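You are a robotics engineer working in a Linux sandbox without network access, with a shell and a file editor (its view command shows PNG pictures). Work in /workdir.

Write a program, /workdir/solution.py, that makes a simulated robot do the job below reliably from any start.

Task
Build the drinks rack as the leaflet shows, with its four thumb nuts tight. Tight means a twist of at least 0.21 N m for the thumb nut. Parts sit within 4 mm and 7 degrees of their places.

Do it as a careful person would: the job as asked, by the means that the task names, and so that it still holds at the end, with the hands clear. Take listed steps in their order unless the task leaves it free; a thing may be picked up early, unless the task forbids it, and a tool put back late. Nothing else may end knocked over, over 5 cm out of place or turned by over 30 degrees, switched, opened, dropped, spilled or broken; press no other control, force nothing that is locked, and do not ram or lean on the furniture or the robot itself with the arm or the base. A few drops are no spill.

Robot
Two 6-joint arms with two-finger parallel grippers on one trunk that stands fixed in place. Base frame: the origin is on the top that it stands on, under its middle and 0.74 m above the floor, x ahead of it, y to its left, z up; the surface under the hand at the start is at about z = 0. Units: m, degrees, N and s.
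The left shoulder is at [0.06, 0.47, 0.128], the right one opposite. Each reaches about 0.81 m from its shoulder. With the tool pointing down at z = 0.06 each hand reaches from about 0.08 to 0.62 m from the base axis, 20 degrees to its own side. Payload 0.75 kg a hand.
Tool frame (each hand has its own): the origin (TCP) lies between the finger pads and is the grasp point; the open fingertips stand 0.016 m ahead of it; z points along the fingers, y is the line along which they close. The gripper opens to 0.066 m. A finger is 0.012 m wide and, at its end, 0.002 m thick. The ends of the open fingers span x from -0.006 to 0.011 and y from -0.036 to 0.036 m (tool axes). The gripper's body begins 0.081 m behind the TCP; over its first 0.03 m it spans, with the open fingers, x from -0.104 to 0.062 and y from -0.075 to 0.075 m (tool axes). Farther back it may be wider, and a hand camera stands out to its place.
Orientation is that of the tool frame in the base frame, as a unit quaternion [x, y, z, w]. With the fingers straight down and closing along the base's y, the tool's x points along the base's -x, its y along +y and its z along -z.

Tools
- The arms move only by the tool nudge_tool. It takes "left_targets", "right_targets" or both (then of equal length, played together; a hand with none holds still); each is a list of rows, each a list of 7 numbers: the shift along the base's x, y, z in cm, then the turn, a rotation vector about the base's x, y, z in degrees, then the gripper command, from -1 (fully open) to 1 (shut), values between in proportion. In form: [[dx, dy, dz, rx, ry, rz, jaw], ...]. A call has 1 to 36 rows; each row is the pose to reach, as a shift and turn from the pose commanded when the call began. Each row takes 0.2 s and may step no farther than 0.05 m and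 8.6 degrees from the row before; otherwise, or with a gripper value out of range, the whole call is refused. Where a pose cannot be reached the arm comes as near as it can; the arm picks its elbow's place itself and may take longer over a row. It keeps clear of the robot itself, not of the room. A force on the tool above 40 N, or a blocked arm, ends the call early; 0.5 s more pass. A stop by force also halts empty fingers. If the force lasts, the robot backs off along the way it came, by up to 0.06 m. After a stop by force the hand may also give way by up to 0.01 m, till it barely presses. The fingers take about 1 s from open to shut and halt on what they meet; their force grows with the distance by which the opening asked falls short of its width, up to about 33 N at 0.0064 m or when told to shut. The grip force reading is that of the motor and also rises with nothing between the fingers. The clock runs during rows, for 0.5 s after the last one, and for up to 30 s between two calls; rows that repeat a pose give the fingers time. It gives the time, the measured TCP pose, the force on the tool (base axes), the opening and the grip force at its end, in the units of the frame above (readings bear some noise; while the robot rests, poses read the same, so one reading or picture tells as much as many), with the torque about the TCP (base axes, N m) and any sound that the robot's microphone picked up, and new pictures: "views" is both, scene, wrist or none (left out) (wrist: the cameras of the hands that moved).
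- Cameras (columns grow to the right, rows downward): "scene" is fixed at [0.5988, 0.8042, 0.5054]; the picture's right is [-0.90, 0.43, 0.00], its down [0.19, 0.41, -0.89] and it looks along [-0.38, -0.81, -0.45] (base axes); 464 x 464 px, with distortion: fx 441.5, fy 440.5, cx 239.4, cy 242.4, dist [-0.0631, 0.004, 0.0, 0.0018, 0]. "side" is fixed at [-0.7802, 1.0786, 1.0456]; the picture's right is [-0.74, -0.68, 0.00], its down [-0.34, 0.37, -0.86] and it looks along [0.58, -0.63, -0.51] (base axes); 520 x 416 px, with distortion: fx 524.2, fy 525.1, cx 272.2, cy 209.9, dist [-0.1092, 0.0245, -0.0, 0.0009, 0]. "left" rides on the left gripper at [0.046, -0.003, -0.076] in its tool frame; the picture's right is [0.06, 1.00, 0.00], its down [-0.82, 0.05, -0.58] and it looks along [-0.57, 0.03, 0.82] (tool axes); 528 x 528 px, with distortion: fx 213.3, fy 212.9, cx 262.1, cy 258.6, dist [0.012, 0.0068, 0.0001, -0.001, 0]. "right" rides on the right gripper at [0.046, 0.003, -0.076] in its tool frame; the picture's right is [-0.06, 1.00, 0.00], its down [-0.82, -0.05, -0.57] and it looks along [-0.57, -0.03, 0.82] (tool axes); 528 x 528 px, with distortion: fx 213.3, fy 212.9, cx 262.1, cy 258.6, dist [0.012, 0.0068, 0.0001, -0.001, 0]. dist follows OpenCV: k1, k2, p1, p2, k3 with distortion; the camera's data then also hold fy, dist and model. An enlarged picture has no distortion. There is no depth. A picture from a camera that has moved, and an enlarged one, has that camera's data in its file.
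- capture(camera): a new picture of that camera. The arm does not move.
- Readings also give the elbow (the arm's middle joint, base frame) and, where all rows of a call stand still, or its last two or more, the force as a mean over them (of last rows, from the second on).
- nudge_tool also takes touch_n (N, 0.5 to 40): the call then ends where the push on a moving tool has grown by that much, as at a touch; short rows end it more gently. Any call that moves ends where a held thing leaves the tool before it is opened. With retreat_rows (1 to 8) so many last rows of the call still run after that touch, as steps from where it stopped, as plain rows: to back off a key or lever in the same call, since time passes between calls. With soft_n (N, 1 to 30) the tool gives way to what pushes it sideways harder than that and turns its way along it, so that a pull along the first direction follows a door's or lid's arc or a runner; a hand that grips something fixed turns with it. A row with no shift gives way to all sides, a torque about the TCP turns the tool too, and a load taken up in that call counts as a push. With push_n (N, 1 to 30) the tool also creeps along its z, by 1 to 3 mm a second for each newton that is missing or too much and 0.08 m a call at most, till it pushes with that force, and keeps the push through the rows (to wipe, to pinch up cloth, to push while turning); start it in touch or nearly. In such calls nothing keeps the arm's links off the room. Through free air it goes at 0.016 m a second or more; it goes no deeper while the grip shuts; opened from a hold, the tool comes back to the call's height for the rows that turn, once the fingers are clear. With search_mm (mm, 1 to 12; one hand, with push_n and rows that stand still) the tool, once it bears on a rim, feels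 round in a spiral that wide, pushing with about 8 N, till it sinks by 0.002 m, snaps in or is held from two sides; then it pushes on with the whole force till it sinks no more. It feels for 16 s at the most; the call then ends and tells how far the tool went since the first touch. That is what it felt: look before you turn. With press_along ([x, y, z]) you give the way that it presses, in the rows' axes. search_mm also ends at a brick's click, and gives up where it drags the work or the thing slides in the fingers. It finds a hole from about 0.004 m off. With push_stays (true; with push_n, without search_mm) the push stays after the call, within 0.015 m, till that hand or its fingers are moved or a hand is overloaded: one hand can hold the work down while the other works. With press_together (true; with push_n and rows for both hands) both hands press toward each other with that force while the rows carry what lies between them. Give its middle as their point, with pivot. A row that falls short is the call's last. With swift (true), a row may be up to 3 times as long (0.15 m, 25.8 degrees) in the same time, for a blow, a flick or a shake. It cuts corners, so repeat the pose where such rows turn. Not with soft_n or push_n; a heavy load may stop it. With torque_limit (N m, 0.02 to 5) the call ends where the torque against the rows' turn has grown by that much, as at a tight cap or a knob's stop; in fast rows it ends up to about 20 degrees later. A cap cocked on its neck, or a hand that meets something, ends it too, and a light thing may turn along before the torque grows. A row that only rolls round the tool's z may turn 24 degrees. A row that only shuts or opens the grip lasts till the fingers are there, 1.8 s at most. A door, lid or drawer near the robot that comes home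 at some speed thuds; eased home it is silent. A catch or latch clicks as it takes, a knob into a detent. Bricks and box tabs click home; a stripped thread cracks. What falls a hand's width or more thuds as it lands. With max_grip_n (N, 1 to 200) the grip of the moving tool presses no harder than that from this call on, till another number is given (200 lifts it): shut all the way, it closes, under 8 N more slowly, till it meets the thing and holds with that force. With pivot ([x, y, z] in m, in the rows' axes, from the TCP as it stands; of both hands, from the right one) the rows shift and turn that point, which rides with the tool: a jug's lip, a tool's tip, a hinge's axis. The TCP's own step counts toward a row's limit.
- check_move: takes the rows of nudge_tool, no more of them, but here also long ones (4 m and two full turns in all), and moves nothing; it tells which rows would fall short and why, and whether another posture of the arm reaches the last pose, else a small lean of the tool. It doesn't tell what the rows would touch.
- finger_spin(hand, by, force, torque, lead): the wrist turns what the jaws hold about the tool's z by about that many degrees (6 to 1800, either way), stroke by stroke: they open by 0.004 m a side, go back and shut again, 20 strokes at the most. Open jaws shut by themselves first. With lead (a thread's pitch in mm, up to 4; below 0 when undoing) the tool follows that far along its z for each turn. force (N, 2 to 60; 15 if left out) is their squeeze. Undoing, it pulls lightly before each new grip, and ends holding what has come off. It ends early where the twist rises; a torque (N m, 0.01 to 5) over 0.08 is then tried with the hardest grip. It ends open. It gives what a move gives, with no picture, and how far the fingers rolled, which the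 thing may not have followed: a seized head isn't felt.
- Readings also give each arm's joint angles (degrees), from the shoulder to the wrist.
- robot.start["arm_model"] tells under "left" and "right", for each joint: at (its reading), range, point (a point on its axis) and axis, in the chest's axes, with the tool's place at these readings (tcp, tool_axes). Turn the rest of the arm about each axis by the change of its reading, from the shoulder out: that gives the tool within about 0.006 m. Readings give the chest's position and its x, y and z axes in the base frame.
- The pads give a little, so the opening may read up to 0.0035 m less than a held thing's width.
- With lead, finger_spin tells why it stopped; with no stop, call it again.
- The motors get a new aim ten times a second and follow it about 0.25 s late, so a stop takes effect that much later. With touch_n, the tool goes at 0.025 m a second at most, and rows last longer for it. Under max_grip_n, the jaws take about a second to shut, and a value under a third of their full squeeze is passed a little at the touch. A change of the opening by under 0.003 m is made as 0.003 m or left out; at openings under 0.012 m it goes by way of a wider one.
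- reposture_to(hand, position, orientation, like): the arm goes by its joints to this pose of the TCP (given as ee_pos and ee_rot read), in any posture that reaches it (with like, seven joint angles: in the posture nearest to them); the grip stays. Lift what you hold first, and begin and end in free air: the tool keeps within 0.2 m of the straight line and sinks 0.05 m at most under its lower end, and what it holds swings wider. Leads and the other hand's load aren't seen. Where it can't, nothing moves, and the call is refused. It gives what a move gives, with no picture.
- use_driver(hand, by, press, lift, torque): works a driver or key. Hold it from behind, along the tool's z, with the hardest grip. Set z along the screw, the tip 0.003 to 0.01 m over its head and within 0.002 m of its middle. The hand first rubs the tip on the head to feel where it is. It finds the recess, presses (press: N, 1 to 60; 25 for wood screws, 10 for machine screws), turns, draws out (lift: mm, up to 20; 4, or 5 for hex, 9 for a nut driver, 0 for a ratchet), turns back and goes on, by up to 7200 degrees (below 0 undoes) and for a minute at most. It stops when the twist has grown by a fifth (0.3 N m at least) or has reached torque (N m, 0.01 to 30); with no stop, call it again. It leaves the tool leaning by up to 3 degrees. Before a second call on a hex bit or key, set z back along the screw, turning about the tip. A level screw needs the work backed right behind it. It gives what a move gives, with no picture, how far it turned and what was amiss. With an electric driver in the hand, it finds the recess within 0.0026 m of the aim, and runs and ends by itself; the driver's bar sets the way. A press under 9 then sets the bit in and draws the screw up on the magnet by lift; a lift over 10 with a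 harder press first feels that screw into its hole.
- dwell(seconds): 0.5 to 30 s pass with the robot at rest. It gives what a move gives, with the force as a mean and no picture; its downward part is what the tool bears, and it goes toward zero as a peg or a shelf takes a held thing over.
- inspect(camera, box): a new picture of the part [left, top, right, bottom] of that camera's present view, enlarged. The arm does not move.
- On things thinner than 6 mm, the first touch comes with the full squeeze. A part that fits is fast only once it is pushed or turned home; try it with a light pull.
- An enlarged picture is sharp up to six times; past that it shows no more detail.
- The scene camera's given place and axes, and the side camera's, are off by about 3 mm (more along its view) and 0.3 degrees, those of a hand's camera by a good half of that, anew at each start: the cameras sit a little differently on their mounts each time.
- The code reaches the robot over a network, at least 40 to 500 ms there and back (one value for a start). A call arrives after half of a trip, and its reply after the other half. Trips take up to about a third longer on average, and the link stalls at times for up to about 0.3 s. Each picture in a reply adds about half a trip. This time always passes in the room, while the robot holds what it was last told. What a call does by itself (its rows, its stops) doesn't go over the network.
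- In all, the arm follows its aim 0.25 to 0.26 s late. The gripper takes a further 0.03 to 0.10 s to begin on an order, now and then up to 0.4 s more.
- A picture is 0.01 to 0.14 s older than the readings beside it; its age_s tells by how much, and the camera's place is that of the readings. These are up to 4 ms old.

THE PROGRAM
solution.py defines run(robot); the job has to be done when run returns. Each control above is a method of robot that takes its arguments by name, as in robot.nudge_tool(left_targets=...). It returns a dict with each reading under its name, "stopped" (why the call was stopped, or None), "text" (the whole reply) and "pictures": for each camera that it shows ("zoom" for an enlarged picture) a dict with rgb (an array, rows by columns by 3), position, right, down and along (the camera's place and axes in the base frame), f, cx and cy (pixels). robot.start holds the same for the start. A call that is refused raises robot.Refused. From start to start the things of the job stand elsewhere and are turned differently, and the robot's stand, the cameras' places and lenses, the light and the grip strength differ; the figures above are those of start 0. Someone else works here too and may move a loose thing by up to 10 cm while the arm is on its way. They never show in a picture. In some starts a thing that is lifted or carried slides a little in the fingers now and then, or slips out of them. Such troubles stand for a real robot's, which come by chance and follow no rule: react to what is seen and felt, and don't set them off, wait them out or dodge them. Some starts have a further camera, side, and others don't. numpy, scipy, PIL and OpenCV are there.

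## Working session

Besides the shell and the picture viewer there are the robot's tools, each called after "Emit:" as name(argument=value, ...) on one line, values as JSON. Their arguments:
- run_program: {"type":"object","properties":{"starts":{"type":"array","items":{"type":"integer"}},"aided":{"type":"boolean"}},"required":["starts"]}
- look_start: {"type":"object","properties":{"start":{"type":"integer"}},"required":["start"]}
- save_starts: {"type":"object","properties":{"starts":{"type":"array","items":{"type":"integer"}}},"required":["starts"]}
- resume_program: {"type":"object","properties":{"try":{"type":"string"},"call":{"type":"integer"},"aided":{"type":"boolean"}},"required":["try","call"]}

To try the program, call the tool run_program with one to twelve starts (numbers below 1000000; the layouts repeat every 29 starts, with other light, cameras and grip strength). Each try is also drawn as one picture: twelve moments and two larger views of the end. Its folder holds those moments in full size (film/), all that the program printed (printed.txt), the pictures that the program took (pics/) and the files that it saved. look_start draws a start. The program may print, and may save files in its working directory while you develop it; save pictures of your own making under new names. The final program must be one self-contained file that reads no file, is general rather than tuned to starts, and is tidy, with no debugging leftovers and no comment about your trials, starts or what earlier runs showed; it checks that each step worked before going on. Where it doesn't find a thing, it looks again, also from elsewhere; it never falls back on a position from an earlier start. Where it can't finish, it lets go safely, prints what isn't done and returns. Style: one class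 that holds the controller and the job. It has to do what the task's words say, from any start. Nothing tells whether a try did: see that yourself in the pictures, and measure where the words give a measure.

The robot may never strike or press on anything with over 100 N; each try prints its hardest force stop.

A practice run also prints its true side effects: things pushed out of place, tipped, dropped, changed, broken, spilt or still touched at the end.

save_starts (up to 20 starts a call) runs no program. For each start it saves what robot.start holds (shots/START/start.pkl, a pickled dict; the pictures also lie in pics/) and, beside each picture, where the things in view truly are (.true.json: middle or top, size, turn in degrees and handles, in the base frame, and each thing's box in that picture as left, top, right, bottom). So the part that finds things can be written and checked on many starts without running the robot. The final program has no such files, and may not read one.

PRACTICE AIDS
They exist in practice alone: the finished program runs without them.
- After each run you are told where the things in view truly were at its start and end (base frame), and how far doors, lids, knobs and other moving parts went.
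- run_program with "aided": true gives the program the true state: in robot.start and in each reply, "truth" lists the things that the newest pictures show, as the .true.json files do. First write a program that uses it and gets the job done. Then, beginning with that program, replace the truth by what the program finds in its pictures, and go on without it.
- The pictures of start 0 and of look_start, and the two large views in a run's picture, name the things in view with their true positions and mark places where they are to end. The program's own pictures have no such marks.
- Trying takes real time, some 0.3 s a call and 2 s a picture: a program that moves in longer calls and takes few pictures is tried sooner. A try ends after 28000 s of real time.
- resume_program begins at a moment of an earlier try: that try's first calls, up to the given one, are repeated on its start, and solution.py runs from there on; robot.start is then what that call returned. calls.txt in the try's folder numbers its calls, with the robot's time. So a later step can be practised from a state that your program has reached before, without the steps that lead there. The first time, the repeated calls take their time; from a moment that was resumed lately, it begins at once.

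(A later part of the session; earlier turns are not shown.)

```bash
cd /workdir/dev; cat search.py shapes.py
```

```text
from plan import *

# ---------------------------------------------------------------- finding things

RESTS = dict(nut=(0,), divider=(1,), sign=(2,), post=(0, 1))
CELL = .004
FIELD = np.array([(-.07, -.58), (.68, .58)])
TINTED = list(COLOURS)[:12]


def tint(colours):
    return np.log(np.asarray(colours, np.float32) + 8) @ CONTRAST


def nearest_colour(tints):
    return np.argmin([(((tints - tint(COLOURS[name])) * np.float32([.2, 1, 1])) ** 2).sum(-1) for name in TINTED], 0)


def resting_poses(kind):
    """The ways in which a part can rest on a level surface, with its middle over the origin."""
    form = SHAPES[kind]
    middle, size = (form.low + form.high) / 2, form.high - form.low
    turns = [np.eye(3), spin(0, np.pi / 2), spin(1, np.pi / 2)]
    return [pose(np.abs(turns[k][2]) @ size / 2 * UP, turns[k]) @ pose(-middle) for k in RESTS.get(kind, (0, 1, 2))]


class Search(Planner):
    def sort_colours(self, view):
        """Names the colour of each pixel (an index into TINTED), with the light judged by the table."""
        tints = np.log(cv2.GaussianBlur(view.image, (0, 0), .7)) @ CONTRAST
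        green = (tints[..., 1] < -.15) & (tints[..., 1] > -.6) & (tints[..., 2] > -.1)
        if view.f < 1.1 * view.arm.lens.f and green.sum() > 5000:
            view.arm.light = tint(COLOURS['table']) - np.median(tints[green], axis=0)
        return nearest_colour(tints + view.arm.light)

    def plate_guesses(self, view, colours, kind):
        """Poses at which the outline of a large flat thing fits the colours, seen from above."""
        low, high = SHAPES[kind].boxes[0]
        x, y = np.meshgrid(*[np.arange(a - .1, b + .1, CELL) for a, b in FIELD.T])
        points = apply(inverse(self.camera(view.arm)), np.dstack([x, y, 0 * x + high[2]]))
        pixels = np.where(points[..., 2:] > .02, project(view, points), -9).astype(np.float32)
        body = TINTED.index('wood' if kind == 'tray' else 'plate')
        likeness = np.float32(colours == body) - np.float32(colours == TINTED.index('table'))
        above = cv2.remap(likeness, pixels[..., 0], pixels[..., 1], cv2.INTER_LINEAR)
        above[(x < FIELD[0, 0]) | (x > FIELD[1, 0]) | (y < FIELD[0, 1]) | (y > FIELD[1, 1])] = 0
        grid = np.dstack(np.meshgrid(*[np.arange(-55, 56) * CELL] * 2))
        yaws, scores = np.arange(0, 180, 4) * DEG, []
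        for yaw in yaws:
            outside = (np.abs(grid @ spin(2, yaw)[:2, :2]) - (high - low)[:2] / 2).max(2)
            template = np.select([outside < -.03, outside < 0, outside < .02], [.4, 1, -1]).astype(np.float32)
            scores.append(cv2.filter2D(above, -1, template, borderType=cv2.BORDER_CONSTANT) / np.abs(template).sum())
        turned, scores = np.argmax(scores, axis=0), np.max(scores, axis=0)
        for _ in range(2):
            best = np.unravel_index(scores.argmax(), scores.shape)
            if scores[best] < .4:
                return
            self.log('  peak', kind, scores[best], x[best], y[best], yaws[turned[best]] / DEG)
            scores[np.hypot(x - x[best], y - y[best]) < .15] = 0
            yield [pose((x[best], y[best], 0), spin(2, yaws[turned[best]] + half)) @ pose(-(low + high) * [.5, .5, 0])
                   for half in (0, np.pi)]

    def suppose(self, thing, view, T, deviations):
        """Sets a thing at T, where this view seems to show it, so that its error follows the camera's."""
        self.believe(thing, T, deviations)
        ray, J = T[:3, 3] - self.camera(view.arm)[:3, 3], self.sensitivity(view.arm, T[:3, 3])
        J[:2] -= np.outer(ray[:2] / ray[2], J[2])
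        J[2:5] = 0
        follows = np.eye(len(self.doubt))
        follows[thing.states] += carry_over(pose(axes=T[:3, :3].T), np.zeros(3)) @ J
        self.doubt = follows @ self.doubt @ follows.T

    def find_plates(self, view, colours):
        """Finds those of the base, the deck and the tray that are still unknown."""
        deviations = doubts(6, .1, .03, 2.5)
        for alike in ((self.base, self.deck), (self.tray,)):
            if all(thing.T is not None for thing in alike):
                continue
            for guesses in self.plate_guesses(view, colours, alike[0].kind):
                if any(t.T is not None and np.linalg.norm((self.where(t) - guesses[0])[:2, 3]) < .1 for t in alike):
                    continue
                fits = []
                for thing, T in product([thing for thing in alike if thing.T is None], guesses):
                    self.suppose(thing, view, T, deviations)
                    fits.append((self.compare(view, thing), thing))
                    fits[-1][0].good = True
                    self.log('measure', view, thing, fits[-1][0])
                    thing.T = None
                fits.sort(key=lambda entry: -entry[0].score)
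                if fits and fits[0][0].count > 200 and fits[0][0].score > max(.62, fits[1][0].score + .08):
                    fit, thing = fits[0]
                    self.suppose(thing, view, fit.T, deviations)
                    self.measure(view, thing)

    def expected(self, view):
        """For every third pixel, the colour (-1 if unsure) and the index of the thing that should show there."""
        grid = np.dstack(np.meshgrid(*[np.arange(1, n, 3) for n in view.size]))
        _, colour, who = cast(self.scene(view.arm), rays(view, grid.reshape(-1, 2)), view.up)
        names = np.where(np.isnan(colour[:, 0]), -1, nearest_colour(tint(colour)))
        return names.reshape(grid.shape[:2]), who.reshape(grid.shape[:2])

    def part_guesses(self, view, colours, expected, kind):
        """For each patch of a part's colour that nothing accounts for: the resting poses that cover it best."""
        form, camera = SHAPES[kind], self.camera(view.arm)
        name = TINTED.index(dict(post='plate', sign='card').get(kind, kind))
        blind = cv2.resize(np.uint8((expected == name) | (expected < 0)), tuple(view.size.tolist()),
                           interpolation=cv2.INTER_NEAREST) > 0
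        likeness = np.where(blind, 0, np.where(colours == name, 1, -1)).astype(np.float32)
        mask = cv2.morphologyEx(np.uint8(likeness > 0), cv2.MORPH_OPEN, np.ones((3, 3)))
        _, _, stats, centres = cv2.connectedComponentsWithStats(mask)
        eye, cell, found = camera[:3, 3], np.linalg.norm(form.high - form.low) / 40, []
        for ray, area in zip(rays(view, centres[1:]) @ camera[:3, :3].T, stats[1:, cv2.CC_STAT_AREA]):
            spot = eye - ray * (eye[2] - .01) / min(ray[2], -1e-3)
            if (unit(ray)[2] > -.55 or (spot[:2] < FIELD[0]).any() or (spot[:2] > FIELD[1]).any()
                    or area * (eye[2] / ray[2] / view.f) ** 2 < 1.5e-4):
                continue
            guesses = []
            for rest in resting_poses(kind):
                height = apply(rest, (form.low + form.high) / 2)[2]
                spot = eye + ray * (height - eye[2]) / ray[2]
                x, y = np.meshgrid(*[at + np.arange(-60, 61) * cell for at in spot[:2]])
                pixels = project(view, apply(inverse(camera), np.dstack([x, y, 0 * x + height]))).astype(np.float32)
                above = cv2.remap(likeness, pixels[..., 0], pixels[..., 1], cv2.INTER_LINEAR)
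                turned = []
                for yaw in np.arange(0, 1 if kind == 'nut' else 180, 10) * DEG:
                    T = pose(spot * [1, 1, 0], spin(2, yaw)) @ rest
                    corners = apply(T, form.corners) - eye
                    corners = (eye + corners * (height - eye[2]) / corners[:, 2:] - spot)[:, :2] / cell + 45
                    inside = cv2.fillConvexPoly(np.zeros((91, 91), np.float32),
                                                cv2.convexHull(np.int32(corners * 16)), 1, cv2.LINE_8, 4)
                    rim = cv2.dilate(inside, np.ones((7, 7))) - inside
                    score = cv2.matchTemplate(above, inside / inside.sum() - rim / (rim.sum() + 1), cv2.TM_CCORR) / 2
                    row, column = np.unravel_index(score.argmax(), score.shape)
                    turned.append((score.max(), pose(((column - 15) * cell, (row - 15) * cell, 0)) @ T))
                guesses += sorted(turned, key=lambda guess: -guess[0])[:2]
            guesses.sort(key=lambda guess: -guess[0])
            if guesses[0][0] > .35:
                found.append([guess for guess in guesses if guess[0] > guesses[0][0] - .15])
        return sorted(found, key=lambda guesses: -guesses[0][0])

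    def in_the_open(self, thing):
        """Whether a thing's middle lies outside all other things."""
        room = self.obstacles(self.left, [thing], both=False)
        return self.gap(np.r_[self.corners(thing).mean(0), 0][None], room) > 0

    def corners(self, thing):
        return apply(self.where(thing), thing.shape.corners)

    def find_part(self, arm, thing, T):
        """Takes an enlarged look at what may be the thing at T, and keeps the resting pose that matches best."""
        self.believe(thing, T, doubts(3, .3, .5, 5))
        shown = self.in_the_open(thing) and self.seen(arm, self.where(arm), thing) > .3
        corners, thing.T = self.corners(thing), None
        if not shown:
            return
        view = self.photograph(arm, corners, .025)
        fits = []
        for guesses in self.part_guesses(view, self.sort_colours(view), self.expected(view)[0], thing.kind)[:1]:
            for cover, T in guesses:
                self.suppose(thing, view, T, doubts(2, .3, .5, 6))
                fit = self.compare(view, thing)
                fit.good = fit.score > .62 and fit.count > 25 and cover > .45 and self.in_the_open(thing)
                self.log('measure', view, thing, fit)
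                self.log('    cover', round(float(cover), 2), T[2, 2].round(), T[:3, 3] * 1000)
                fits += [(fit.score + cover + .08 * T[2, 2], T)] * int(fit.good)
        thing.T = None
        if fits:
            self.suppose(thing, view, max(fits, key=lambda entry: entry[0])[1], doubts(2, .3, .5, 6))
            self.measure(view, thing)
            self.log('FOUND', thing.kind, thing.T[:3, 3] * 1000, thing.T[2, 2].round())
            self.log('check', thing)

    def seen(self, arm, tool, target):
        """The share of a thing, or of some points, that the hand's camera has in sight with the tool at this pose."""
        points = target if isinstance(target, np.ndarray) else apply(self.where(target), hull_points(target.shape))
        points = apply(inverse(self.camera(arm, tool)), points)
        pixels = project(arm.lens, points) / arm.lens.size
        shapes = [entry for entry, thing in zip_longest(self.scene(arm, tool), self.things) if thing is not target]
        depth = cast(shapes, points / points[:, 2:], UP)[0]
        framed = ((pixels > .02) & (pixels < (.98, .85))).all(1) & (points[:, 2] > .02)
        return np.mean(framed & (depth > points[:, 2] - .004))

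    def track(self, view, plate):
        """Measures a plate; where the picture shows plainly that it has been pushed, looks for it nearby."""
        if self.measure(view, plate, count=60) or not plate.astray:
            return
        whole = plate.parent or plate
        self.loosen(whole, doubts(7, 0, 0, 2.5))
        guesses = [whole.T @ pose((x, y, 0), spin(2, yaw * DEG))
                   for x, y, yaw in product((0, -.022, .022), (0, -.022, .022), (0, -7, 7))]
        self.log('ASTRAY', plate.kind)
        if not self.measure(self.photograph(view.arm), whole, guesses[1:], least=.5, count=100, enough=.65):
            raise RuntimeError(f'the {plate.kind} is not where it was')
        self.measure(view, plate, count=60)

    def look_round(self, arm):
        """Takes a wide picture, drops what has gone from its place and looks for all that is missing."""
        if not arm.fingers_seen:
            arm.fingers_seen = self.measure(self.photograph(arm, self.corners(arm)), arm, least=.75)
        view = self.photograph(arm)
        plates = (self.base, self.deck, self.tray)
        for thing in plates:
            if thing.T is not None and thing.parent is None:
                self.measure(view, thing, count=100)
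        colours = self.sort_colours(view)
        if all(thing.T is not None for thing in (self.base, self.tray)):
            who, bare = self.expected(view)[1], colours[1::3, 1::3] == TINTED.index('table')
            for k, thing in enumerate(self.things):
                loose = thing.kind in DEPTH and thing.parent is None
                if loose and (who == k).sum() > 25 and bare[who == k].mean() > (.2 if thing is self.deck else .7):
                    self.log('GONE', thing.kind, bare[who == k].mean())
                    self.lose(thing)
        self.find_plates(view, colours)
        if any(thing.T is None for thing in plates):
            return
        if self.leaflet.T is None:
            self.find_leaflet(view)
        for kind in {thing.kind: 0 for thing in self.everything if thing.T is None and thing.kind in DEPTH}:
            for guesses in self.part_guesses(view, colours, self.expected(view)[0], kind)[:5]:
                for thing in [t for t in self.everything if t.T is None and t.kind == kind][:1]:
                    self.find_part(arm, thing, guesses[0][1])

    def find_leaflet(self, view):
        """The leaflet leans somewhere behind the base."""
        guesses = [self.base.T @ pose((x, 0, 0), spin(1, 30 * DEG)) for x in np.arange(.125, .3, .03)]
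        self.suppose(self.leaflet, view, guesses[2], doubts(8, .5, .5, 2))
        if not self.measure(view, self.leaflet, guesses[:2] + guesses[3:], least=.65, count=50):
            self.leaflet.T = None
from geom import *

# ---------------------------------------------------------------- shapes (lengths in mm)

COLOURS = dict(table=(97, 115, 102), plate=(160, 161, 173), card=(163, 159, 155), wood=(145, 126, 100),
               nut=(50, 50, 50), divider=(170, 117, 124), red=(160, 72, 62), orange=(165, 110, 52),
               yellow=(178, 158, 57), green=(69, 130, 76), blue=(57, 92, 142), purple=(108, 82, 138),
               post=(150, 150, 163), sign=(175, 168, 162), wall=(88, 88, 95), stud=(120, 118, 118),
               hole=(18, 18, 18), finger=(45, 45, 45), unknown=(np.nan,) * 3)


def solid(corners, colour, rounding=0.):
    """A convex solid: its face planes, and its edges with the two faces that meet in each."""
    corners = np.asarray(corners, float) * MM
    hull = ConvexHull(corners)
    _, first, face = np.unique(np.round(hull.equations, 6) + 0., axis=0, return_index=True, return_inverse=True)
    face = face.ravel()
    edges = np.array([(*np.delete(triangle, k), face[i], face[j]) for i, triangle in enumerate(hull.simplices)
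                      for k, j in enumerate(hull.neighbors[i]) if face[i] < face[j]])
    return Record(planes=hull.equations[first] * [1, 1, 1, -1], edges=corners[edges[:, :2]], faces=edges[:, 2:],
                  colours=np.tile(COLOURS[colour], (len(first), 1)), corners=corners,
                  rounding=np.full(len(edges), rounding * MM))


def block(x, y, size_x, size_y, foot, top, colour, rounding=0.):
    return [solid([(x + a * size_x / 2, y + b * size_y / 2, z) for a in (-1, 1) for b in (-1, 1)
                   for z in (foot, top)], colour, rounding)]


def disc(x, y, width, foot, top, colour, sides=12):
    radius = width / (1 + np.cos(np.pi / sides))
    return [solid([(x + radius * np.cos(a), y + radius * np.sin(a), z)
                   for a in np.arange(sides) * 2 * np.pi / sides for z in (foot, top)], colour)]


def socket(x, y, size_x, size_y, foot, height, rim=1.5, chamfer=2.):
    """Four walls, 3 mm thick, with a chamfered mouth."""
    top = foot + height
    cut = ((0, foot), (0, top), (rim, top), (3, top - chamfer), (3, foot))
    return [solid([(x + a * (size_x / 2 - inset), y + b * (size_y / 2 - inset), z) for a, b in ends
                   for inset, z in cut], 'wall')
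            for ends in (((-1, -1), (-1, 1)), ((1, -1), (1, 1)), ((-1, -1), (1, -1)), ((-1, 1), (1, 1)))]


def shape(*pieces):
    """Joins pieces (lists of solids) into one shape; each piece also gives one box to keep clear of."""
    solids = [s for piece in pieces for s in piece]
    counts = [len(s.planes) for s in solids]
    first = np.cumsum([0] + counts[:-1])
    bounds = np.array([(c.min(0), c.max(0)) for c in (np.concatenate([s.corners for s in p]) for p in pieces)])
    joined = {key: np.concatenate([vars(s)[key] for s in solids])
              for key in ('planes', 'edges', 'colours', 'corners', 'rounding')}
    return Record(**joined, faces=np.concatenate([s.faces + k for s, k in zip(solids, first)]), first=first,
                  owner=np.repeat(np.arange(len(solids)), counts), boxes=bounds,
                  low=bounds[:, 0].min(0), high=bounds[:, 1].max(0))


FLOOR = 18
TAG_SLOTS = [(-63, y) for y in (86, 0, -86)]
DIVIDER_SLOTS = [(2, y) for y in (43, -43)]
CORNERS = [(56, 145), (-56, 145), (56, -145), (-56, -145)]
SIGN_SLOT = (64, 0)
TRAY_DIVIDERS = [(-110, y) for y in (78, 26, -26, -78)]
TRAY_POSTS = [(90, y) for y in (87, 29, -29, -87)]
BAYS = ([socket(*at, 19, 43, FLOOR, 8) for at in TAG_SLOTS] + [socket(*at, 87, 12, FLOOR, 12) for at in DIVIDER_SLOTS])
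POST_MARKS = [block(0, 0, *size, z, z + 10, 'nut')[0] for z in range(25, 126, 20) for size in ((20.2, 6), (6, 20.2))]
SHAPES = dict(
    clutter=shape(block(400, 0, 500, 1100, 0, 190, 'unknown')),
    table=shape(block(300, 0, 900, 1400, -20, 0, 'table')),
    room=shape(block(300, -680, 1600, 100, 0, 900, 'unknown'), block(750, 0, 100, 1600, 0, 900, 'unknown'),
               block(400, 900, 700, 560, 0, 150, 'unknown')),
    base=shape(block(0, 0, 150, 324, 4, FLOOR, 'plate'), *BAYS,
               *[socket(*at, 26.8, 26.8, FLOOR, 28, 1, 3) for at in CORNERS]),
    deck=shape(block(0, 0, 150, 324, FLOOR - 3, FLOOR, 'plate'), *BAYS, socket(*SIGN_SLOT, 12, 157, FLOOR, 12),
               *[block(x, 0, 3, 324, 0, FLOOR - 3, 'plate') for x in (-73.5, 73.5)],
               *[disc(*at, 7.6, FLOOR - 3.05, FLOOR + .05, 'hole') for at in CORNERS]),
    tray=shape(block(-25, 0, 290, 230, 0, 8, 'wood'), socket(0, 0, 13, 159, 8, 10),
               *[socket(*at, 89, 13, 8, 10) for at in TRAY_DIVIDERS],
               *[socket(*at, 28.8, 28.8, 8, 22, 1, 3) for at in TRAY_POSTS]),
    leaflet=shape(block(2, 0, 4, 428, 0, 306, 'card')),
    pedestal=shape(disc(0, 0, 215, 0, 24, 'unknown', 8), disc(0, 0, 150, 24, 165, 'unknown', 8),
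                   block(-130, 0, 150, 170, 0, 80, 'unknown')),
    mast=shape(disc(0, 0, 90, -10, 80, 'unknown', 8), disc(0, 0, 45, 80, 800, 'unknown', 8)),
    hand=shape(block(0, 0, 56, 152, -114, -80, 'unknown'), block(-65, 0, 100, 56, -140, -88, 'unknown'),
               block(46, 0, 40, 48, -108, -66, 'unknown'), disc(0, 0, 84, -245, -114, 'unknown', 8)),
    grasp=shape(block(3, 0, 18, 76, 0, 16, 'unknown')),
    divider=shape(block(0, 0, 80, 5, 0, 50, 'divider', 1)),
    post=shape(block(0, 0, 20, 20, 0, 150, 'post', 1) + POST_MARKS, disc(0, 0, 5.8, 150, 166, 'stud', 8)),
    sign=shape(block(0, 0, 5, 150, 0, 60, 'sign', .5)),
    nut=shape(disc(0, 0, 28.3, 4, 16, 'nut', 20) + disc(0, 0, 6.7, 0, 16.05, 'hole')),
    **{colour: shape(block(0, 0, 11.6, 35.6, 0, 30, colour, 1))
       for colour in ('red', 'orange', 'yellow', 'green', 'blue', 'purple')})
KNUCKLE = [(x, y, 1) for x in (11.6, -5.8) for y in (1.3, 8.1)]
FINGER = [(KNUCKLE + [(x, y, z) for x, z in ((9, 16), (-2, 15.5)) for y in (0, 2.3)], 'finger'),
          (KNUCKLE + [(21, 5, -40), (21.5, 24, -42), (-21, 6.5, -61), (-21, 28, -61), (22, 5, -61), (22, 28, -61)],
           'unknown'),
          ([(x, y, z) for x, z in ((20, -42), (25, -44), (28, -50), (28, -60), (18, -82), (-22, -82), (-21, -61))
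            for y in (4.5, 29)], 'unknown')]
FINGERS = {side: shape(*[[solid(np.array(corners) * [1, side, 1], colour)] for corners, colour in FINGER])
           for side in (-1, 1)}
```

```bash
cd /workdir/dev; cat geom.py sight.py devlog.py build.py; cat /tmp/tail.py
```

```text
from functools import cache
from heapq import heappop, heappush
from itertools import islice, product, zip_longest
from types import SimpleNamespace as Record

import cv2
import numpy as np
from scipy.spatial import ConvexHull
from scipy.spatial.distance import cdist
from scipy.spatial.transform import Rotation

MM, DEG = 1e-3, np.pi / 180
UP = np.array([0., 0., 1.])


# ---------------------------------------------------------------- poses

def unit(vectors):
    return vectors / (np.linalg.norm(vectors, axis=-1, keepdims=True) + 1e-12)


def turn(vector):
    return cv2.Rodrigues(np.asarray(vector, float))[0]


def turn_of(matrix):
    return Rotation.from_matrix(matrix[:3, :3]).as_rotvec()


def pose(place=(0, 0, 0), axes=None):
    T = np.eye(4)
    T[:3, 3] = place
    if axes is not None:
        T[:3, :3] = axes
    return T


def spin(axis, angle):
    """Rotation matrix about the x, y or z axis (0, 1, 2)."""
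    R, i, j = np.eye(3), (axis + 1) % 3, (axis + 2) % 3
    R[i, i] = R[j, j] = np.cos(angle)
    R[j, i] = np.sin(angle)
    R[i, j] = -R[j, i]
    return R


def inverse(T):
    return pose(-T[:3, :3].T @ T[:3, 3], T[:3, :3].T)


def apply(T, points):
    return np.asarray(points) @ T[:3, :3].T + T[:3, 3]


def twist(step, centre=np.zeros(3)):
    """The motion that turns by step[3:] about centre and shifts by step[:3]."""
    R = turn(step[3:])
    return pose(centre - R @ centre + step[:3], R)


def untwist(T, centre=np.zeros(3)):
    return np.r_[apply(T, centre) - centre, turn_of(T)]


def raised(T, height):
    return pose(height * UP) @ T


def pointing(yaw, tilt):
    """Tool axes with the fingers down, then leaned forward by tilt and turned by yaw."""
    return spin(2, yaw) @ spin(1, np.pi - tilt)


# ---------------------------------------------------------------- arm

UPPER_ARM, FOREARM, HAND = np.array([.0596, 0, .3]), .3, .1998
TOOL_AXES = spin(1, np.pi / 2)
JOINT_AXES = (2, 1, 1, 0, 1, 0)


def links(q):
    """Frames of the six links and of the tool, from the shoulder."""
    frames, T = [], np.eye(4)
    for offset, axis, angle in zip((0, 0, UPPER_ARM, (FOREARM, 0, 0), 0, 0), JOINT_AXES, q):
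        T = T @ pose(offset, spin(axis, angle))
        frames.append(T)
    return frames + [T @ pose((HAND, 0, 0), TOOL_AXES)]


def joints_for(T):
    """Joint angles (elbow up) for a tool pose given from the shoulder, or None."""
    wrist, upper = T[:3, 3] - HAND * T[:3, 2], np.hypot(UPPER_ARM[0], UPPER_ARM[2])
    span = np.sqrt(wrist @ wrist)
    if not .1 < span < upper + FOREARM - 1e-4:
        return None
    waist, rise = np.arctan2(wrist[1], wrist[0]), np.arcsin(wrist[2] / span)
    shoulder = (np.arcsin((upper ** 2 + span ** 2 - FOREARM ** 2) / (2 * upper * span))
                - rise - np.arctan2(UPPER_ARM[0], UPPER_ARM[2]))
    slope = np.arccos((FOREARM ** 2 + span ** 2 - upper ** 2) / (2 * FOREARM * span)) - rise
    M = (spin(2, waist) @ spin(1, slope)).T @ T[:3, :3] @ TOOL_AXES.T
    return np.array([waist, shoulder, slope - shoulder, np.arctan2(M[1, 0], -M[2, 0]),
                     np.arccos(np.clip(M[0, 0], -1, 1)), np.arctan2(M[0, 1], M[0, 2])])


def jacobian(q):
    frames = links(q)
    axes = np.array([T[:3, axis] for T, axis in zip(frames, JOINT_AXES)])
    levers = frames[6][:3, 3] - np.array([T[:3, 3] for T in frames[:6]])
    return np.c_[np.cross(axes, levers), axes].T


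def gravity(q):
    """Rough torque of the arm's own weight on each joint."""
    frames = links(q)
    torque = np.zeros(6)
    for link, mass, centre in ((1, .8, (.02, 0, .226)), (2, .74, (.19, 0, 0)), (5, .8, (.09, 0, .015))):
        at = apply(frames[link], centre)
        for j in range(link + 1):
            lever, axis = at - frames[j][:3, 3], frames[j][:3, JOINT_AXES[j]]
            torque[j] += 9.81 * mass * (lever[0] * axis[1] - lever[1] * axis[0])
    return torque
from shapes import *

# ---------------------------------------------------------------- matching shapes to pictures
# A scene is a list of (shape, pose in the camera's frame).

POINT_GAP = 6
CONTRAST = np.array([[1 / 3, 1 / 3, 1 / 3], [1.2, -1.2, 0], [.7, .7, -1.4]], np.float32).T


def project(view, points):
    return points[..., :2] / points[..., 2:] * view.f + view.centre


def rays(view, pixels):
    pixels = np.asarray(pixels, float)
    return np.concatenate([(pixels - view.centre) / view.f, np.ones(pixels.shape[:-1] + (1,))], -1)


def cast(scene, directions, up):
    """Depth, shaded colour and scene index of what each ray meets first."""
    count = len(directions)
    depth, colour, who = np.full(count, np.inf), np.full((count, 3), np.nan), np.full(count, -1)
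    for k, (form, T) in enumerate(scene):
        eye, way = -T[:3, 3] @ T[:3, :3], directions @ T[:3, :3] + 1e-9
        a, b = (form.low - 1e-4 - eye) / way, (form.high + 1e-4 - eye) / way
        near, far = np.minimum(a, b).max(1), np.maximum(a, b).min(1)
        i = np.flatnonzero((near < far) & (far > 0) & (near < depth))
        if not len(i):
            continue
        slope = (way[i] @ form.planes[:, :3].T).astype(np.float32)
        slope[slope == 0] = 1e-12
        reach = (form.planes[:, 3] - form.planes[:, :3] @ eye).astype(np.float32) / slope
        entry = np.where(slope < 0, reach, -np.inf)
        near = np.maximum.reduceat(entry, form.first, 1)
        far = np.minimum.reduceat(np.where(slope < 0, np.inf, reach), form.first, 1)
        near[(near > far) | (near <= 0)] = np.inf
        hit = near.min(1) < depth[i]
        face = np.where(form.owner == near[hit].argmin(1)[:, None], entry[hit], -np.inf).argmax(1)
        light = .6 + .4 * np.clip(form.planes[face, :3] @ (up @ T[:3, :3]), 0, 1)
        depth[i[hit]], colour[i[hit]], who[i[hit]] = near[hit].min(1), form.colours[face] * light[:, None], k
    return depth, colour, who


def outline(view, scene, which, most=1600):
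    """Points on the edges of the shapes `which` that should show, with the contrast expected across each."""
    found = []
    for k in which:
        form, T = scene[k]
        front = (form.planes[:, :3] @ (-T[:3, 3] @ T[:3, :3]) > form.planes[:, 3])[form.faces]
        normals = form.planes[form.faces, :3] @ T[:3, :3].T
        bend = (normals[:, 0] * normals[:, 1]).sum(1)
        shown = front.any(1) & (~front.all(1) | (bend < .85))
        ends, crease, corner = apply(T, form.edges[shown]), front.all(1)[shown], normals[shown].sum(1)
        run = ends[:, 1] - ends[:, 0]
        outward = unit(np.where(crease[:, None], corner, np.cross(ends[:, 0], run)))
        outward *= np.sign((outward * corner).sum(1))[:, None]
        inset = form.rounding[shown, None] * (outward - corner / (1 + bend[shown, None]))
        count = np.linalg.norm(run, axis=1) * view.f / np.maximum(ends[:, :, 2].mean(1), .05) / POINT_GAP
        count = np.clip(count, 1, 150).astype(int)
        j = np.repeat(np.arange(len(ends)), count)
        share = (np.arange(count.sum()) - np.repeat(np.cumsum(count) - count, count) + .5) / count[j]
        found.append(np.c_[ends[j, 0] + share[:, None] * run[j], run[j], inset[j], crease[j], np.full(len(j), k)])
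    found = np.concatenate(found)
    found = found[found[:, 2] > .02]
    pixels = project(view, found[:, :3])
    inside = np.flatnonzero(((pixels > 3) & (pixels < view.size - 4)).all(1))
    inside = inside[np.linspace(0, len(inside) - 1, min(len(inside), most)).astype(int)]
    points, run, inset, crease, owner = np.split(found[inside], [3, 6, 9, 10], 1)
    pixels = pixels[inside]
    across = unit((project(view, points + 1e-3 * run) - pixels)[:, ::-1] * [-1, 1])
    depth, colour, who = cast(scene, rays(view, np.r_[pixels - 1.5 * across, pixels + 1.5 * across, pixels]), view.up)
    before, after, _ = np.log(colour.reshape(3, -1, 3) + 8)
    change = (after - before) @ CONTRAST
    strength = np.linalg.norm(change, axis=1)
    keep = ((depth.reshape(3, -1)[2] > points[:, 2] - 5e-4) & (strength > .15)
            & (who.reshape(3, -1)[:2] == owner[:, 0]).any(0))
    points = (points + inset)[keep]
    return Record(points=points, pixels=project(view, points), across=across[keep], change=unit(change[keep]),
                  strength=np.maximum(strength[keep], .25), crease=crease[keep, 0] > 0)


def edge_peaks(view, edge, reach):
    """Offsets and weights of the matching colour steps across each outline point."""
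    steps = np.arange(-reach - 3, reach + 4)
    along, profile = edge.across[:, ::-1] * [1, -1], 0
    for k in range(-2, 3):
        at = ((edge.pixels + k * along)[:, None] + steps[:, None] * edge.across[:, None]).astype(np.float32)
        profile = profile + cv2.remap(view.image, at[..., 0], at[..., 1], cv2.INTER_LINEAR,
                                      borderMode=cv2.BORDER_REPLICATE)
    rise = 2 * (profile[:, 3:-1] - profile[:, 1:-3]) / (profile[:, 4:] + profile[:, :-4])
    rise = np.einsum('psc,pc->ps', rise, edge.change @ CONTRAST.T)
    rise = np.maximum(rise, -rise * np.where(edge.crease, .7, .25)[:, None])
    a, b, c = rise[:, :-2], rise[:, 1:-1], rise[:, 2:]
    offset = steps[3:-3] + np.clip(.5 * (a - c) / np.minimum(a - 2 * b + c, -1e-6), -.5, .5)
    return offset, np.where((b >= a) & (b > c) & (b > .05), np.minimum(b / (.4 * edge.strength[:, None]), 1), 0)


def slide(view, edge, centre, doubt):
    """The likeliest pixels of the outline: each of a few bendings that doubt allows is slid over the picture."""
    root = np.linalg.cholesky(doubt)
    motion = image_motion(view, edge.points, centre) @ root
    shift = motion.mean(0)
    reach = float(np.clip(3 * np.linalg.norm(shift, axis=1).max(), 6, 110))
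    stride = max(1, round(reach / 18))
    _, sizes, modes = np.linalg.svd((motion - shift).reshape(-1, 6) / np.sqrt(len(motion)), full_matrices=False)
    counts = np.minimum((sizes[:2] / max(stride, 1.5)).astype(int), (3, 2))
    image = np.log(cv2.GaussianBlur(view.image, (0, 0), .7 * stride + .3)[::stride, ::stride]) @ CONTRAST
    reach = int(reach / stride)
    pad = reach + 40
    slopes = np.pad(np.dstack([cv2.Sobel(image, -1, 1, 0, scale=.25), cv2.Sobel(image, -1, 0, 1, scale=.25)]),
                    ((pad, pad), (pad, pad), (0, 0)))
    some = np.linspace(0, len(edge.pixels) - 1, min(len(edge.pixels), 150)).astype(int)
    weights = (np.c_[edge.change * edge.across[:, :1], edge.change * edge.across[:, 1:]]
               / (.25 * edge.strength[:, None]))[some].astype(np.float32)
    against = np.where(edge.crease[some], .6, -.3).astype(np.float32)
    moves = stride * np.dstack(np.meshgrid(*[np.arange(-reach, reach + 1)] * 2))
    spread = np.linalg.inv(shift @ shift.T + 9 * np.eye(2))
    places = []
    for amounts in product(*[np.arange(-n, n + 1) * 2.6 / (n + .5) for n in counts]):
        pixels = project(view, apply(twist(root @ (amounts @ modes[:2]), centre), edge.points))
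        cells = np.clip(np.round(pixels[some] / stride).astype(int) + pad, reach, len(slopes) - reach - 1)
        score = np.array([slopes[y - reach:y + reach + 1, x - reach:x + reach + 1] @ w
                          for (x, y), w in zip(cells, weights)]).clip(-1, 1)
        score = np.where(score > 0, score, -score * against[:, None, None]).mean(0)
        score -= .012 * (((moves @ spread) * moves).sum(2) + np.dot(amounts, amounts))
        best = np.unravel_index(score.argmax(), score.shape)
        places.append((score[best], pixels + moves[best]))
    return [pixels for _, pixels in sorted(places, key=lambda place: -place[0])[:4]]


def image_motion(view, points, centre):
    """How the pixels of points change with a twist about centre."""
    J = np.zeros((len(points), 2, 3))
    J[:, 0, 0] = J[:, 1, 1] = 1
    J[:, :, 2] = -points[:, :2] / points[:, 2:]
    J *= view.f / points[:, 2, None, None]
    return np.concatenate([J, np.cross((points - centre)[:, None], J)], 2)


def match(view, scene, which, centre, doubt):
    """The twist about centre, of covariance doubt, that lays the shapes `which` on the picture.

    Also gives the information that the picture holds on it, and the share of the outline that was found."""
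    prior, first = np.linalg.inv(doubt), outline(view, scene, which)
    best = Record(step=np.zeros(6), information=0 * prior, score=0., count=len(first.points), edge=first)
    if best.count < 12:
        return best
    J = image_motion(view, first.points, centre)
    reach = 3 * np.sqrt(np.einsum('pia,ab,pib->pi', J, doubt, J).mean(0).max())
    for goal in slide(view, first, centre, doubt) + [None] if reach > 8 else [None]:
        M, edge = np.eye(4), first
        for _ in range(3 * (goal is not None)):
            points = apply(M, first.points)
            J = image_motion(view, points, centre).reshape(-1, 6)
            pull = J.T @ (goal - project(view, points)).ravel() / len(points) - prior @ untwist(M, centre)
            M = twist(np.linalg.solve(J.T @ J / len(points) + prior, pull), centre) @ M
        for stage, widths in enumerate(((6, 4, 2.5) if reach > 8 else (4, 2.5), (2, 1.3, .8))):
            if stage or goal is not None:
                edge = outline(view, [(form, M @ T if k in which else T) for k, (form, T) in enumerate(scene)], which)
            if len(edge.points) < 12:
                break
            rest, each = apply(inverse(M), edge.points), np.arange(len(edge.points))
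            offset, quality = edge_peaks(view, edge, int(3 * widths[0]) + 1)
            for width in np.repeat(widths, 3):
                points = apply(M, rest)
                miss = offset - ((project(view, points) - edge.pixels) * edge.across).sum(1)[:, None]
                weight = quality / (1 + (miss / width) ** 2 / 2) ** 2
                miss, weight = miss[each, weight.argmax(1)], weight.max(1)
                J = (image_motion(view, points, centre) * edge.across[:, :, None]).sum(1)
                scaled = weight / (max(width, 1) ** 2 * max(1, len(weight) / 100))
                information = J.T @ (scaled[:, None] * J)
                pull = J.T @ (scaled * miss) - prior @ untwist(M, centre)
                M = twist(np.linalg.solve(information + prior, pull), centre) @ M
        else:
            edge.found = (np.abs(miss) < max(1.2, .35 * MM * view.f / points[:, 2].mean())) & (weight > .1)
            edge.at = project(view, apply(M, rest))
            if edge.found.mean() > best.score:
                best = Record(step=untwist(M, centre), information=information, score=edge.found.mean(),
                              count=len(miss), edge=edge)
            if best.score > .8:
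                break
    return best
"""Development logging mix-in."""
from job import *
import pickle,time,os
from PIL import Image
np.set_printoptions(precision=2,suppress=True,linewidth=200)
U=np.array([1000]*3+[1/DEG]*3)
def draw(view,*edges):
    im=(255*(view.rgb/255.)**.7).astype(np.uint8).copy()
    for e in edges:
        for k,u in enumerate(getattr(e,'at',e.pixels)):
            ok=hasattr(e,'found') and e.found[k]
            cv2.circle(im,tuple(np.round(u*16).astype(int).tolist()),14,(0,255,0) if ok else (255,0,0),-1,cv2.LINE_AA,4)
    return im
class Log:
    out=None; npic=0; save_fits=True
    def say(s,*a):
        if s.out is None: s.out=open('out.txt','w',buffering=1)
        print(f"{s.reply['time_s']:6.1f} #{getattr(s.robot,'calls',0)}",*a,file=s.out)
    def log(s,what,*a):
        if what=='picture': a[0].rgb=a[1]['rgb']
        elif what=='measure':
            view,thing,fit=a
            if not hasattr(view,'n'): s.npic+=1; view.n=s.npic; view.edges=[]
            view.edges.append(fit.edge)
            if fit.count>=12:
                s.say(f'  pic{view.n}',view.arm.name,thing.kind,f'score {fit.score:.2f} n {fit.count} surprise {fit.surprise:.1f}',fit.step*U,'' if fit.good else 'REJECT')
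            if s.save_fits: Image.fromarray(draw(view,*view.edges)).save(f'fit{view.n:03d}.jpg',quality=88)
        elif what=='reply':
            arm,r=a
            extra=[l for l in r['text'].split('\n') if l and not l.startswith(('time_s','left_','right_','chest','left joints','right joints','stopped in')) and 'joints allow' not in l]
            if r['stopped'] or extra: s.say('  REPLY',arm.name,r['stopped'],extra)
            th=s.held(arm) if hasattr(s,'held') else None
            if th is not None and getattr(s,'watch',0):
                tr=[t for t in s.robot.r.inspect(camera=arm.name,box=[100,20,428,348]).get('truth',[]) if th.kind in t['name']]; s.robot.calls+=1
                T=s.where(arm); c=apply(s.where(th),(th.shape.low+th.shape.high)/2)
                if tr:
                    t=min(tr,key=lambda t:np.linalg.norm(np.array(t['centre'])-c)); s.say('     true in hand',apply(inverse(T),t['centre'])*1000,'tilt',t['tilt'],'w',arm.width,'z',round(t['centre'][2]*1000))
        elif what=='check':
            th=a[0]; T=s.where(th); c=apply(T,(th.shape.low+th.shape.high)/2)
            tr=[t for t in getattr(s.robot,'truth',[]) if th.kind in t['name']]
            if tr:
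                t=min(tr,key=lambda t:np.linalg.norm(np.array(t['centre'])-c))
                s.say('  TRUTH',th.kind,'est-true',(c-t['centre'])*1000,'yaw',round((np.degrees(np.arctan2(T[1,0],T[0,0]))-t['yaw']+45)%90-45,1),'tilt',round(np.degrees(np.arccos(min(1,T[2,2]))),1),t.get('tilt'))
        elif what=='step': s.save()
        elif what=='trail':
            arm,q,d=a
            if getattr(s,'verbose',0): s.say('  trail',arm.name,untwist(links(arm.q)[6]@inverse(links(q)[6]),links(q)[6][:3,3])*U,d,arm.trail[:,1]/DEG)
        else: s.say(what,*a)

class Spy:
    """Passes calls on to the robot and keeps the newest truth."""
    def __init__(s,robot): s.r=robot; s.start=robot.start; s.Refused=robot.Refused; s.truth=robot.start.get('truth',[]); s.calls=0
    def __getattr__(s,name):
        f=getattr(s.r,name)
        def call(**k):
            r=f(**k); s.calls+=1
            if name=='inspect' and 'truth' in r: s.truth=r['truth']
            return r
        return call
def _save(s):
    n=s.robot.calls+getattr(s,'offset',0); s.say('SAVED',n)
    pickle.dump({k:v for k,v in vars(s).items() if k not in('robot','out','grips','troubles')}|{'reply':{k:v for k,v in s.reply.items() if k!='pictures'}},open(f'state{n}.pkl','wb'))
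def _load(s,path):
    vars(s).update(pickle.load(open(path,'rb'))); s.offset=int(path.split('state')[-1][:-4])
    for t in s.everything: t.shape=SHAPES[t.kind]
Log.save=_save; Log.restore=_load
def resumed(cls,robot,path):
    s=cls.__new__(cls); s.robot=Spy(robot); s.restore(path); s.troubles=(RuntimeError,robot.Refused); s.grips={k:grips_for(k) for k in DEPTH}
    return s
def _peek(s,point,name,half=22):
    p=s.robot.start['pictures'].get('scene') or s.robot.capture(camera='scene')['pictures']['scene']
    u=apply(inverse(s.camera_pose(p)),point); u=u[:2]/u[2]; u=u*(1-.063*(u@u))*p['f']+[p['cx'],p['cy']]
    x,y=np.clip(u,half,463-half).astype(int).tolist()
    Image.fromarray(s.robot.inspect(camera='scene',box=[x-half,y-half,x+half,y+half])['pictures']['zoom']['rgb']).save(name+'.png')
Log.peek=_peek
"""build.py final|debug [tail-file] : joins the modules into /workdir/solution.py"""
import sys,re,os
D='/workdir/dev/'; mode=sys.argv[1]; out=os.environ.get('OUT','/workdir/solution.py')
tops,bodies=[],[]
for m in 'geom shapes sight core plan search skills job'.split():
    s=open(D+m+'.py').read(); s=re.sub(r'^from (geom|shapes|sight|core|plan|search|skills) import \*\n','',s,flags=re.M)
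    s=re.sub(r'^U = .*\n','',s,flags=re.M)
    k=re.search(r'^class \w+(\(\w+\))?:\n',s,flags=re.M)
    tops.append((s[:k.start()] if k else s).strip('\n'))
    if k: bodies.append(s[k.end():].strip('\n'))
init=re.match(r'(.*?)\n\n(?=    # ---)',bodies[-1],flags=re.S); bodies[-1]=bodies[-1][init.end():]; bodies.insert(0,init.group(1))
head=open(D+'head.txt').read()
text=head+'\n\n\n'.join(t for t in tops if t)+'\n\n\nclass RackBuilder:\n    """Keeps a picture of the table and of its own errors, and builds the rack step by step."""\n\n'+'\n\n'.join(bodies)+'\n'
if mode=='final':
    text=text.replace("    def log(self, *a):\n        pass\n\n","")
    text=re.sub(r'^ *self\.log\(.*\n','',text,flags=re.M)
    text=re.sub(r'^.*# LOG\n','',text,flags=re.M)
    text+='\n\ndef run(robot):\n    RackBuilder(robot).build()\n'
else:
    text="import os; os.environ['OMP_NUM_THREADS']=os.environ['OPENBLAS_NUM_THREADS']='1'\n"+text+open(D+'devlog.py').read().replace('from job import *','import traceback')+'\nclass X(Log,RackBuilder): pass\ncv2.setNumThreads(1)\n'
    text+=open(sys.argv[2]).read() if len(sys.argv)>2 else '''def run(robot):
    s=X(Spy(robot))
    try: s.build()
    except Exception: s.say(traceback.format_exc()); s.save()
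'''
open(out,'w').write(text)
def run(robot):
    s=resumed(X,robot,'/workdir/runs/025_start0/state338.pkl')
    for a in s.arms: a.idle=[.07]; a.shape=SHAPES['grasp']; a.T=None; a.fingers_seen=False
    try:
        a=s.left; s.set_fingers(a,FULL_OPEN); s.doubt[a.states[MOUNT][:3],a.states[MOUNT][:3]]+=(2*MM)**2
        s.say(s.measure(s.photograph(a,s.corners(a)),a,least=.75), a.mount[:3,:3]@a.errors[MOUNT][:3]*1000)
        st=s.steps[10]; s.fetch(st); play=s.play; seat=apply(s.where(s.deck),np.r_[CORNERS[0],FLOOR]*MM); seat=s.where(st.thing)[:3,3]*[1,1,0]+[0,0,seat[2]]; n=[0]
        def watched(arm,aims,**k):
            r=play(arm,aims,**k); n[0]+=1
            s.say('   P',n[0],(apply(s.where(arm),(2.5*MM,0,.016))-seat)*1000,round(arm.q[5]/DEG),arm.width,np.round(s.reply['left_ft_force'],0)); s.peek(seat+.015*UP,f'p{n[0]:02d}'); return r
        s.play=watched
        for _ in range(2): s.grip_nut(a,st.thing); s.wrench(a,st.thing)
    except Exception: s.say(traceback.format_exc())
```

```bash
cd /workdir; ls runs | tail -30; cat runs/028_start0/out.txt | cut -c1-200 | tail -70; ls runs/028_start0; cat dev/tile.py
```

```text
016_start9
017_start0
017_start3
017_start7
017_start9
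018_start0
018_start3
018_start7
018_start9
019_start3
020_start3
021_start3
022_start3
023_start3
024_start3
025_start0
025_start1
025_start10
025_start11
025_start12
025_start13
025_start14
025_start2
025_start4
025_start6
025_start8
025_start9
026_start9
027_start0
028_start0
 501.1 #2   pic102 left arm score 1.00 n 61 surprise 2.0 [ 0.78 -2.31  3.43 -0.03  0.01 -0.03] 
 501.1 #2 True [ 3.02 -0.31 -4.63]
 501.1 #2 PLAN nut left tilt 0 0.028 0.7 False [224.22 386.79  -0.04] [409.61  81.25 177.99]
 511.9 #5   pic103 left nut score 0.86 n 144 surprise 3.0 [ 0.67  2.77 -1.58 -0.05  2.35 -3.28] 
 514.1 #7   pic104 left nut score 0.90 n 146 surprise 0.9 [-0.09  0.61  0.1  -0.35  0.05  0.06] 
 517.4 #10   lined up [-0.39 -0.34  0.33 -0.27 -0.11  0.26]
 520.2 #12   gripped 0.0267 32.7 [-0.03  0.59 -0.14 -0.07 -0.16 -0.08]
 522.4 #15   pic105 left nut score 0.94 n 175 surprise 0.6 [ 0.15  0.69  0.08 -0.72 -0.03 -0.26] 
 522.4 #15   in hand [-0.91  0.14 -0.47  0.12 -0.56 -0.2 ]
 532.9 #18   pic106 left deck score 0.81 n 448 surprise 3.2 [-0.53  1.94 -2.3  -0.08  0.16  0.12] 
 532.9 #19   pic107 left nut score 0.86 n 175 surprise 0.2 [ 0.01 -0.02 -0.05  0.35  0.13 -0.07] 
 532.9 #19   in hand [-0.95  0.16 -0.36  0.09 -0.16 -0.33]
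 536.9 #22   lined up [-0.82  0.62  3.83 -0.25 -0.05 -0.1 ]
 540.8 #26   lined up [-0.08 -0.4  -0.65 -0.07  0.1   0.22]
 542.2 #27   entered [ 0.15  0.52  1.85 -0.08 -0.23 -0.15] [3.8, -5.4, 2.1]
 543.7 #28   seated [ 0.68 -0.05 -2.39  0.27  0.24  0.1 ] [-4.5, 5.3, -1.6]
 543.7 #29   pic108 left deck score 0.78 n 554 surprise 1.7 [-0.84 -0.13 -0.37  0.01 -0.02 -0.05] 
 543.7 #30   pic109 left nut score 0.78 n 175 surprise 0.3 [-0.   -0.01 -0.24 -0.59  0.06 -0.06] 
 543.7 #30   pic109 left nut score 0.78 n 175 surprise 1.6 [-0.    3.4  -5.13 -0.64  0.07 -0.06] 
 543.7 #30   in hand [-0.8   0.18 -0.54  0.05 -0.75 -0.41]
 543.7 #30   short [ 0.7   0.39 -2.03 -0.41  0.22  0.15]
 549.3 #34   pic110 left deck score 0.44 n 333 surprise 3.0 [ 0.72 -1.1   0.51 -0.18 -0.11 -0.07] REJECT
 549.3 #34   pic110 left nut score 0.85 n 150 surprise 2.0 [ 0.82 -1.68  1.46 -0.53 -0.29 -0.28] 
 549.3 #34   placed [ 0.17  0.79 -1.5  -0.58 -0.12 -0.01]
 557.8 #36    P 1 [ 0.57 -0.39 47.21] -147 0.0528 [-4.  4. -3.]
 560.1 #39    P 2 [-0.84  1.05 20.77] -148 0.0528 [ 6. -7.  2.]
 560.1 #42   pic111 left nut score 0.61 n 200 surprise 1.2 [-0.76  0.75 -0.01 -0.55 -0.11 -0.05] 
 562.2 #43    P 3 [-0.33 -0.4  12.37] -147 0.0528 [ 3. -3.  2.]
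 563.8 #46    P 4 [ 0.34  0.63 11.37] -148 0.0528 [ 6. -7.  2.]
 565.4 #49    P 5 [-0.21  1.35  4.22] -148 0.0528 [-6.  5. -3.]
 567.2 #52    P 6 [ 1.94  0.96 17.12] -148 0.0528 [ 4. -2. -1.]
 569.8 #55    P 7 [ 1.17  1.38 18.63] -148 0.0261 [-3.  2.  0.]
 569.8 #57   SCREW height 4.75 miss [ 0.62  0.92  9.34 -0.53 -0.71  0.36] 0.0261 32.8
 571.6 #58    P 8 [ 0.58  1.48 20.32] -136 0.0261 [-3.  3. -1.]
 571.6 #60     twist 12 -0.0 0.0261 [-3.  3. -1.] 0.07
 583.1 #62    P 9 [ 1.74  2.27 21.73] 145 0.0264 [-4.  4. -2.]
 583.1 #64     twist 293 -0.025 0.0264 [-4.  4. -2.] 0.045
 585.7 #65    P 10 [ 1.31  1.73 22.02] 145 0.0522 [-1.  2. -1.]
 587.5 #68    P 11 [ 1.44  1.81 33.81] 145 0.0522 [-5.  6. -3.]
 597.2 #72    P 12 [-0.09 -1.07 31.62] -145 0.0522 [ 4. -5.  2.]
 597.2 #75   pic112 left nut score 0.65 n 194 surprise 1.4 [-0.99  0.7  -0.16 -0.17  0.1  -0.03] 
 600.0 #76    P 13 [ 0.47  0.04 13.45] -148 0.0522 [ 6. -7.  2.]
 601.8 #79    P 14 [ 1.03  0.8  13.05] -148 0.0522 [ 4. -6.  2.]
 603.5 #82    P 15 [1.95 0.96 3.71] -148 0.0522 [-1. -0.  1.]
 605.3 #85    P 16 [0.7  1.6  4.33] -148 0.0522 [ 1. -2. -1.]
 607.9 #88    P 17 [1.34 0.95 7.19] -148 0.0267 [-0. -0.  0.]
 607.9 #90   SCREW height 4.25 miss [ 0.15 -0.13 -1.64  0.2   0.19  0.07] 0.0267 32.8
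 609.7 #91    P 18 [1.14 0.86 7.29] -136 0.0267 [ 1. -2. -0.]
 609.7 #93     twist 12 -0.005 0.0267 [ 1. -2. -0.] 0.045
 621.2 #95    P 19 [1.87 0.69 6.96] 145 0.0267 [ 0. -1. -1.]
 621.2 #97     twist 293 0.0 0.0267 [ 0. -1. -1.] 0.07
 623.8 #98    P 20 [ 2.3  -0.15  6.95] 145 0.0519 [ 4. -4.  2.]
calls.txt
film
film.png
fit102.jpg
fit103.jpg
fit104.jpg
fit105.jpg
fit106.jpg
fit107.jpg
fit108.jpg
fit109.jpg
fit110.jpg
fit111.jpg
fit112.jpg
out.txt
p01.png
p02.png
p03.png
p04.png
p05.png
p06.png
p07.png
p08.png
p09.png
p10.png
p11.png
p12.png
p13.png
p14.png
p15.png
p16.png
p17.png
p18.png
p19.png
p20.png
pics
printed.txt
solution.py
import sys,numpy as np,cv2
from PIL import Image
def tile(files,out,cols=3,size=None):
    ims=[]
    for f in files:
        im=np.array(Image.open(f).convert('RGB')) if isinstance(f,str) else np.ascontiguousarray(f)
        if size: im=cv2.resize(im,(size,size*im.shape[0]//im.shape[1]),interpolation=cv2.INTER_AREA)
        if isinstance(f,str): cv2.putText(im,f.split('/')[-1][:-4],(4,im.shape[0]-8),0,0.5,(255,255,0),1)
        ims.append(im)
    H=max(i.shape[0] for i in ims);W=max(i.shape[1] for i in ims)
    rows=-(-len(ims)//cols); o=np.zeros((rows*H,cols*W,3),np.uint8)
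    for k,i in enumerate(ims): o[k//cols*H:k//cols*H+i.shape[0],k%cols*W:k%cols*W+i.shape[1]]=i
    Image.fromarray(o).save(out)
if __name__=='__main__':
    tile(sys.argv[3:],'/workdir/tmp/t.png',int(sys.argv[1]),int(sys.argv[2]) or None)
```

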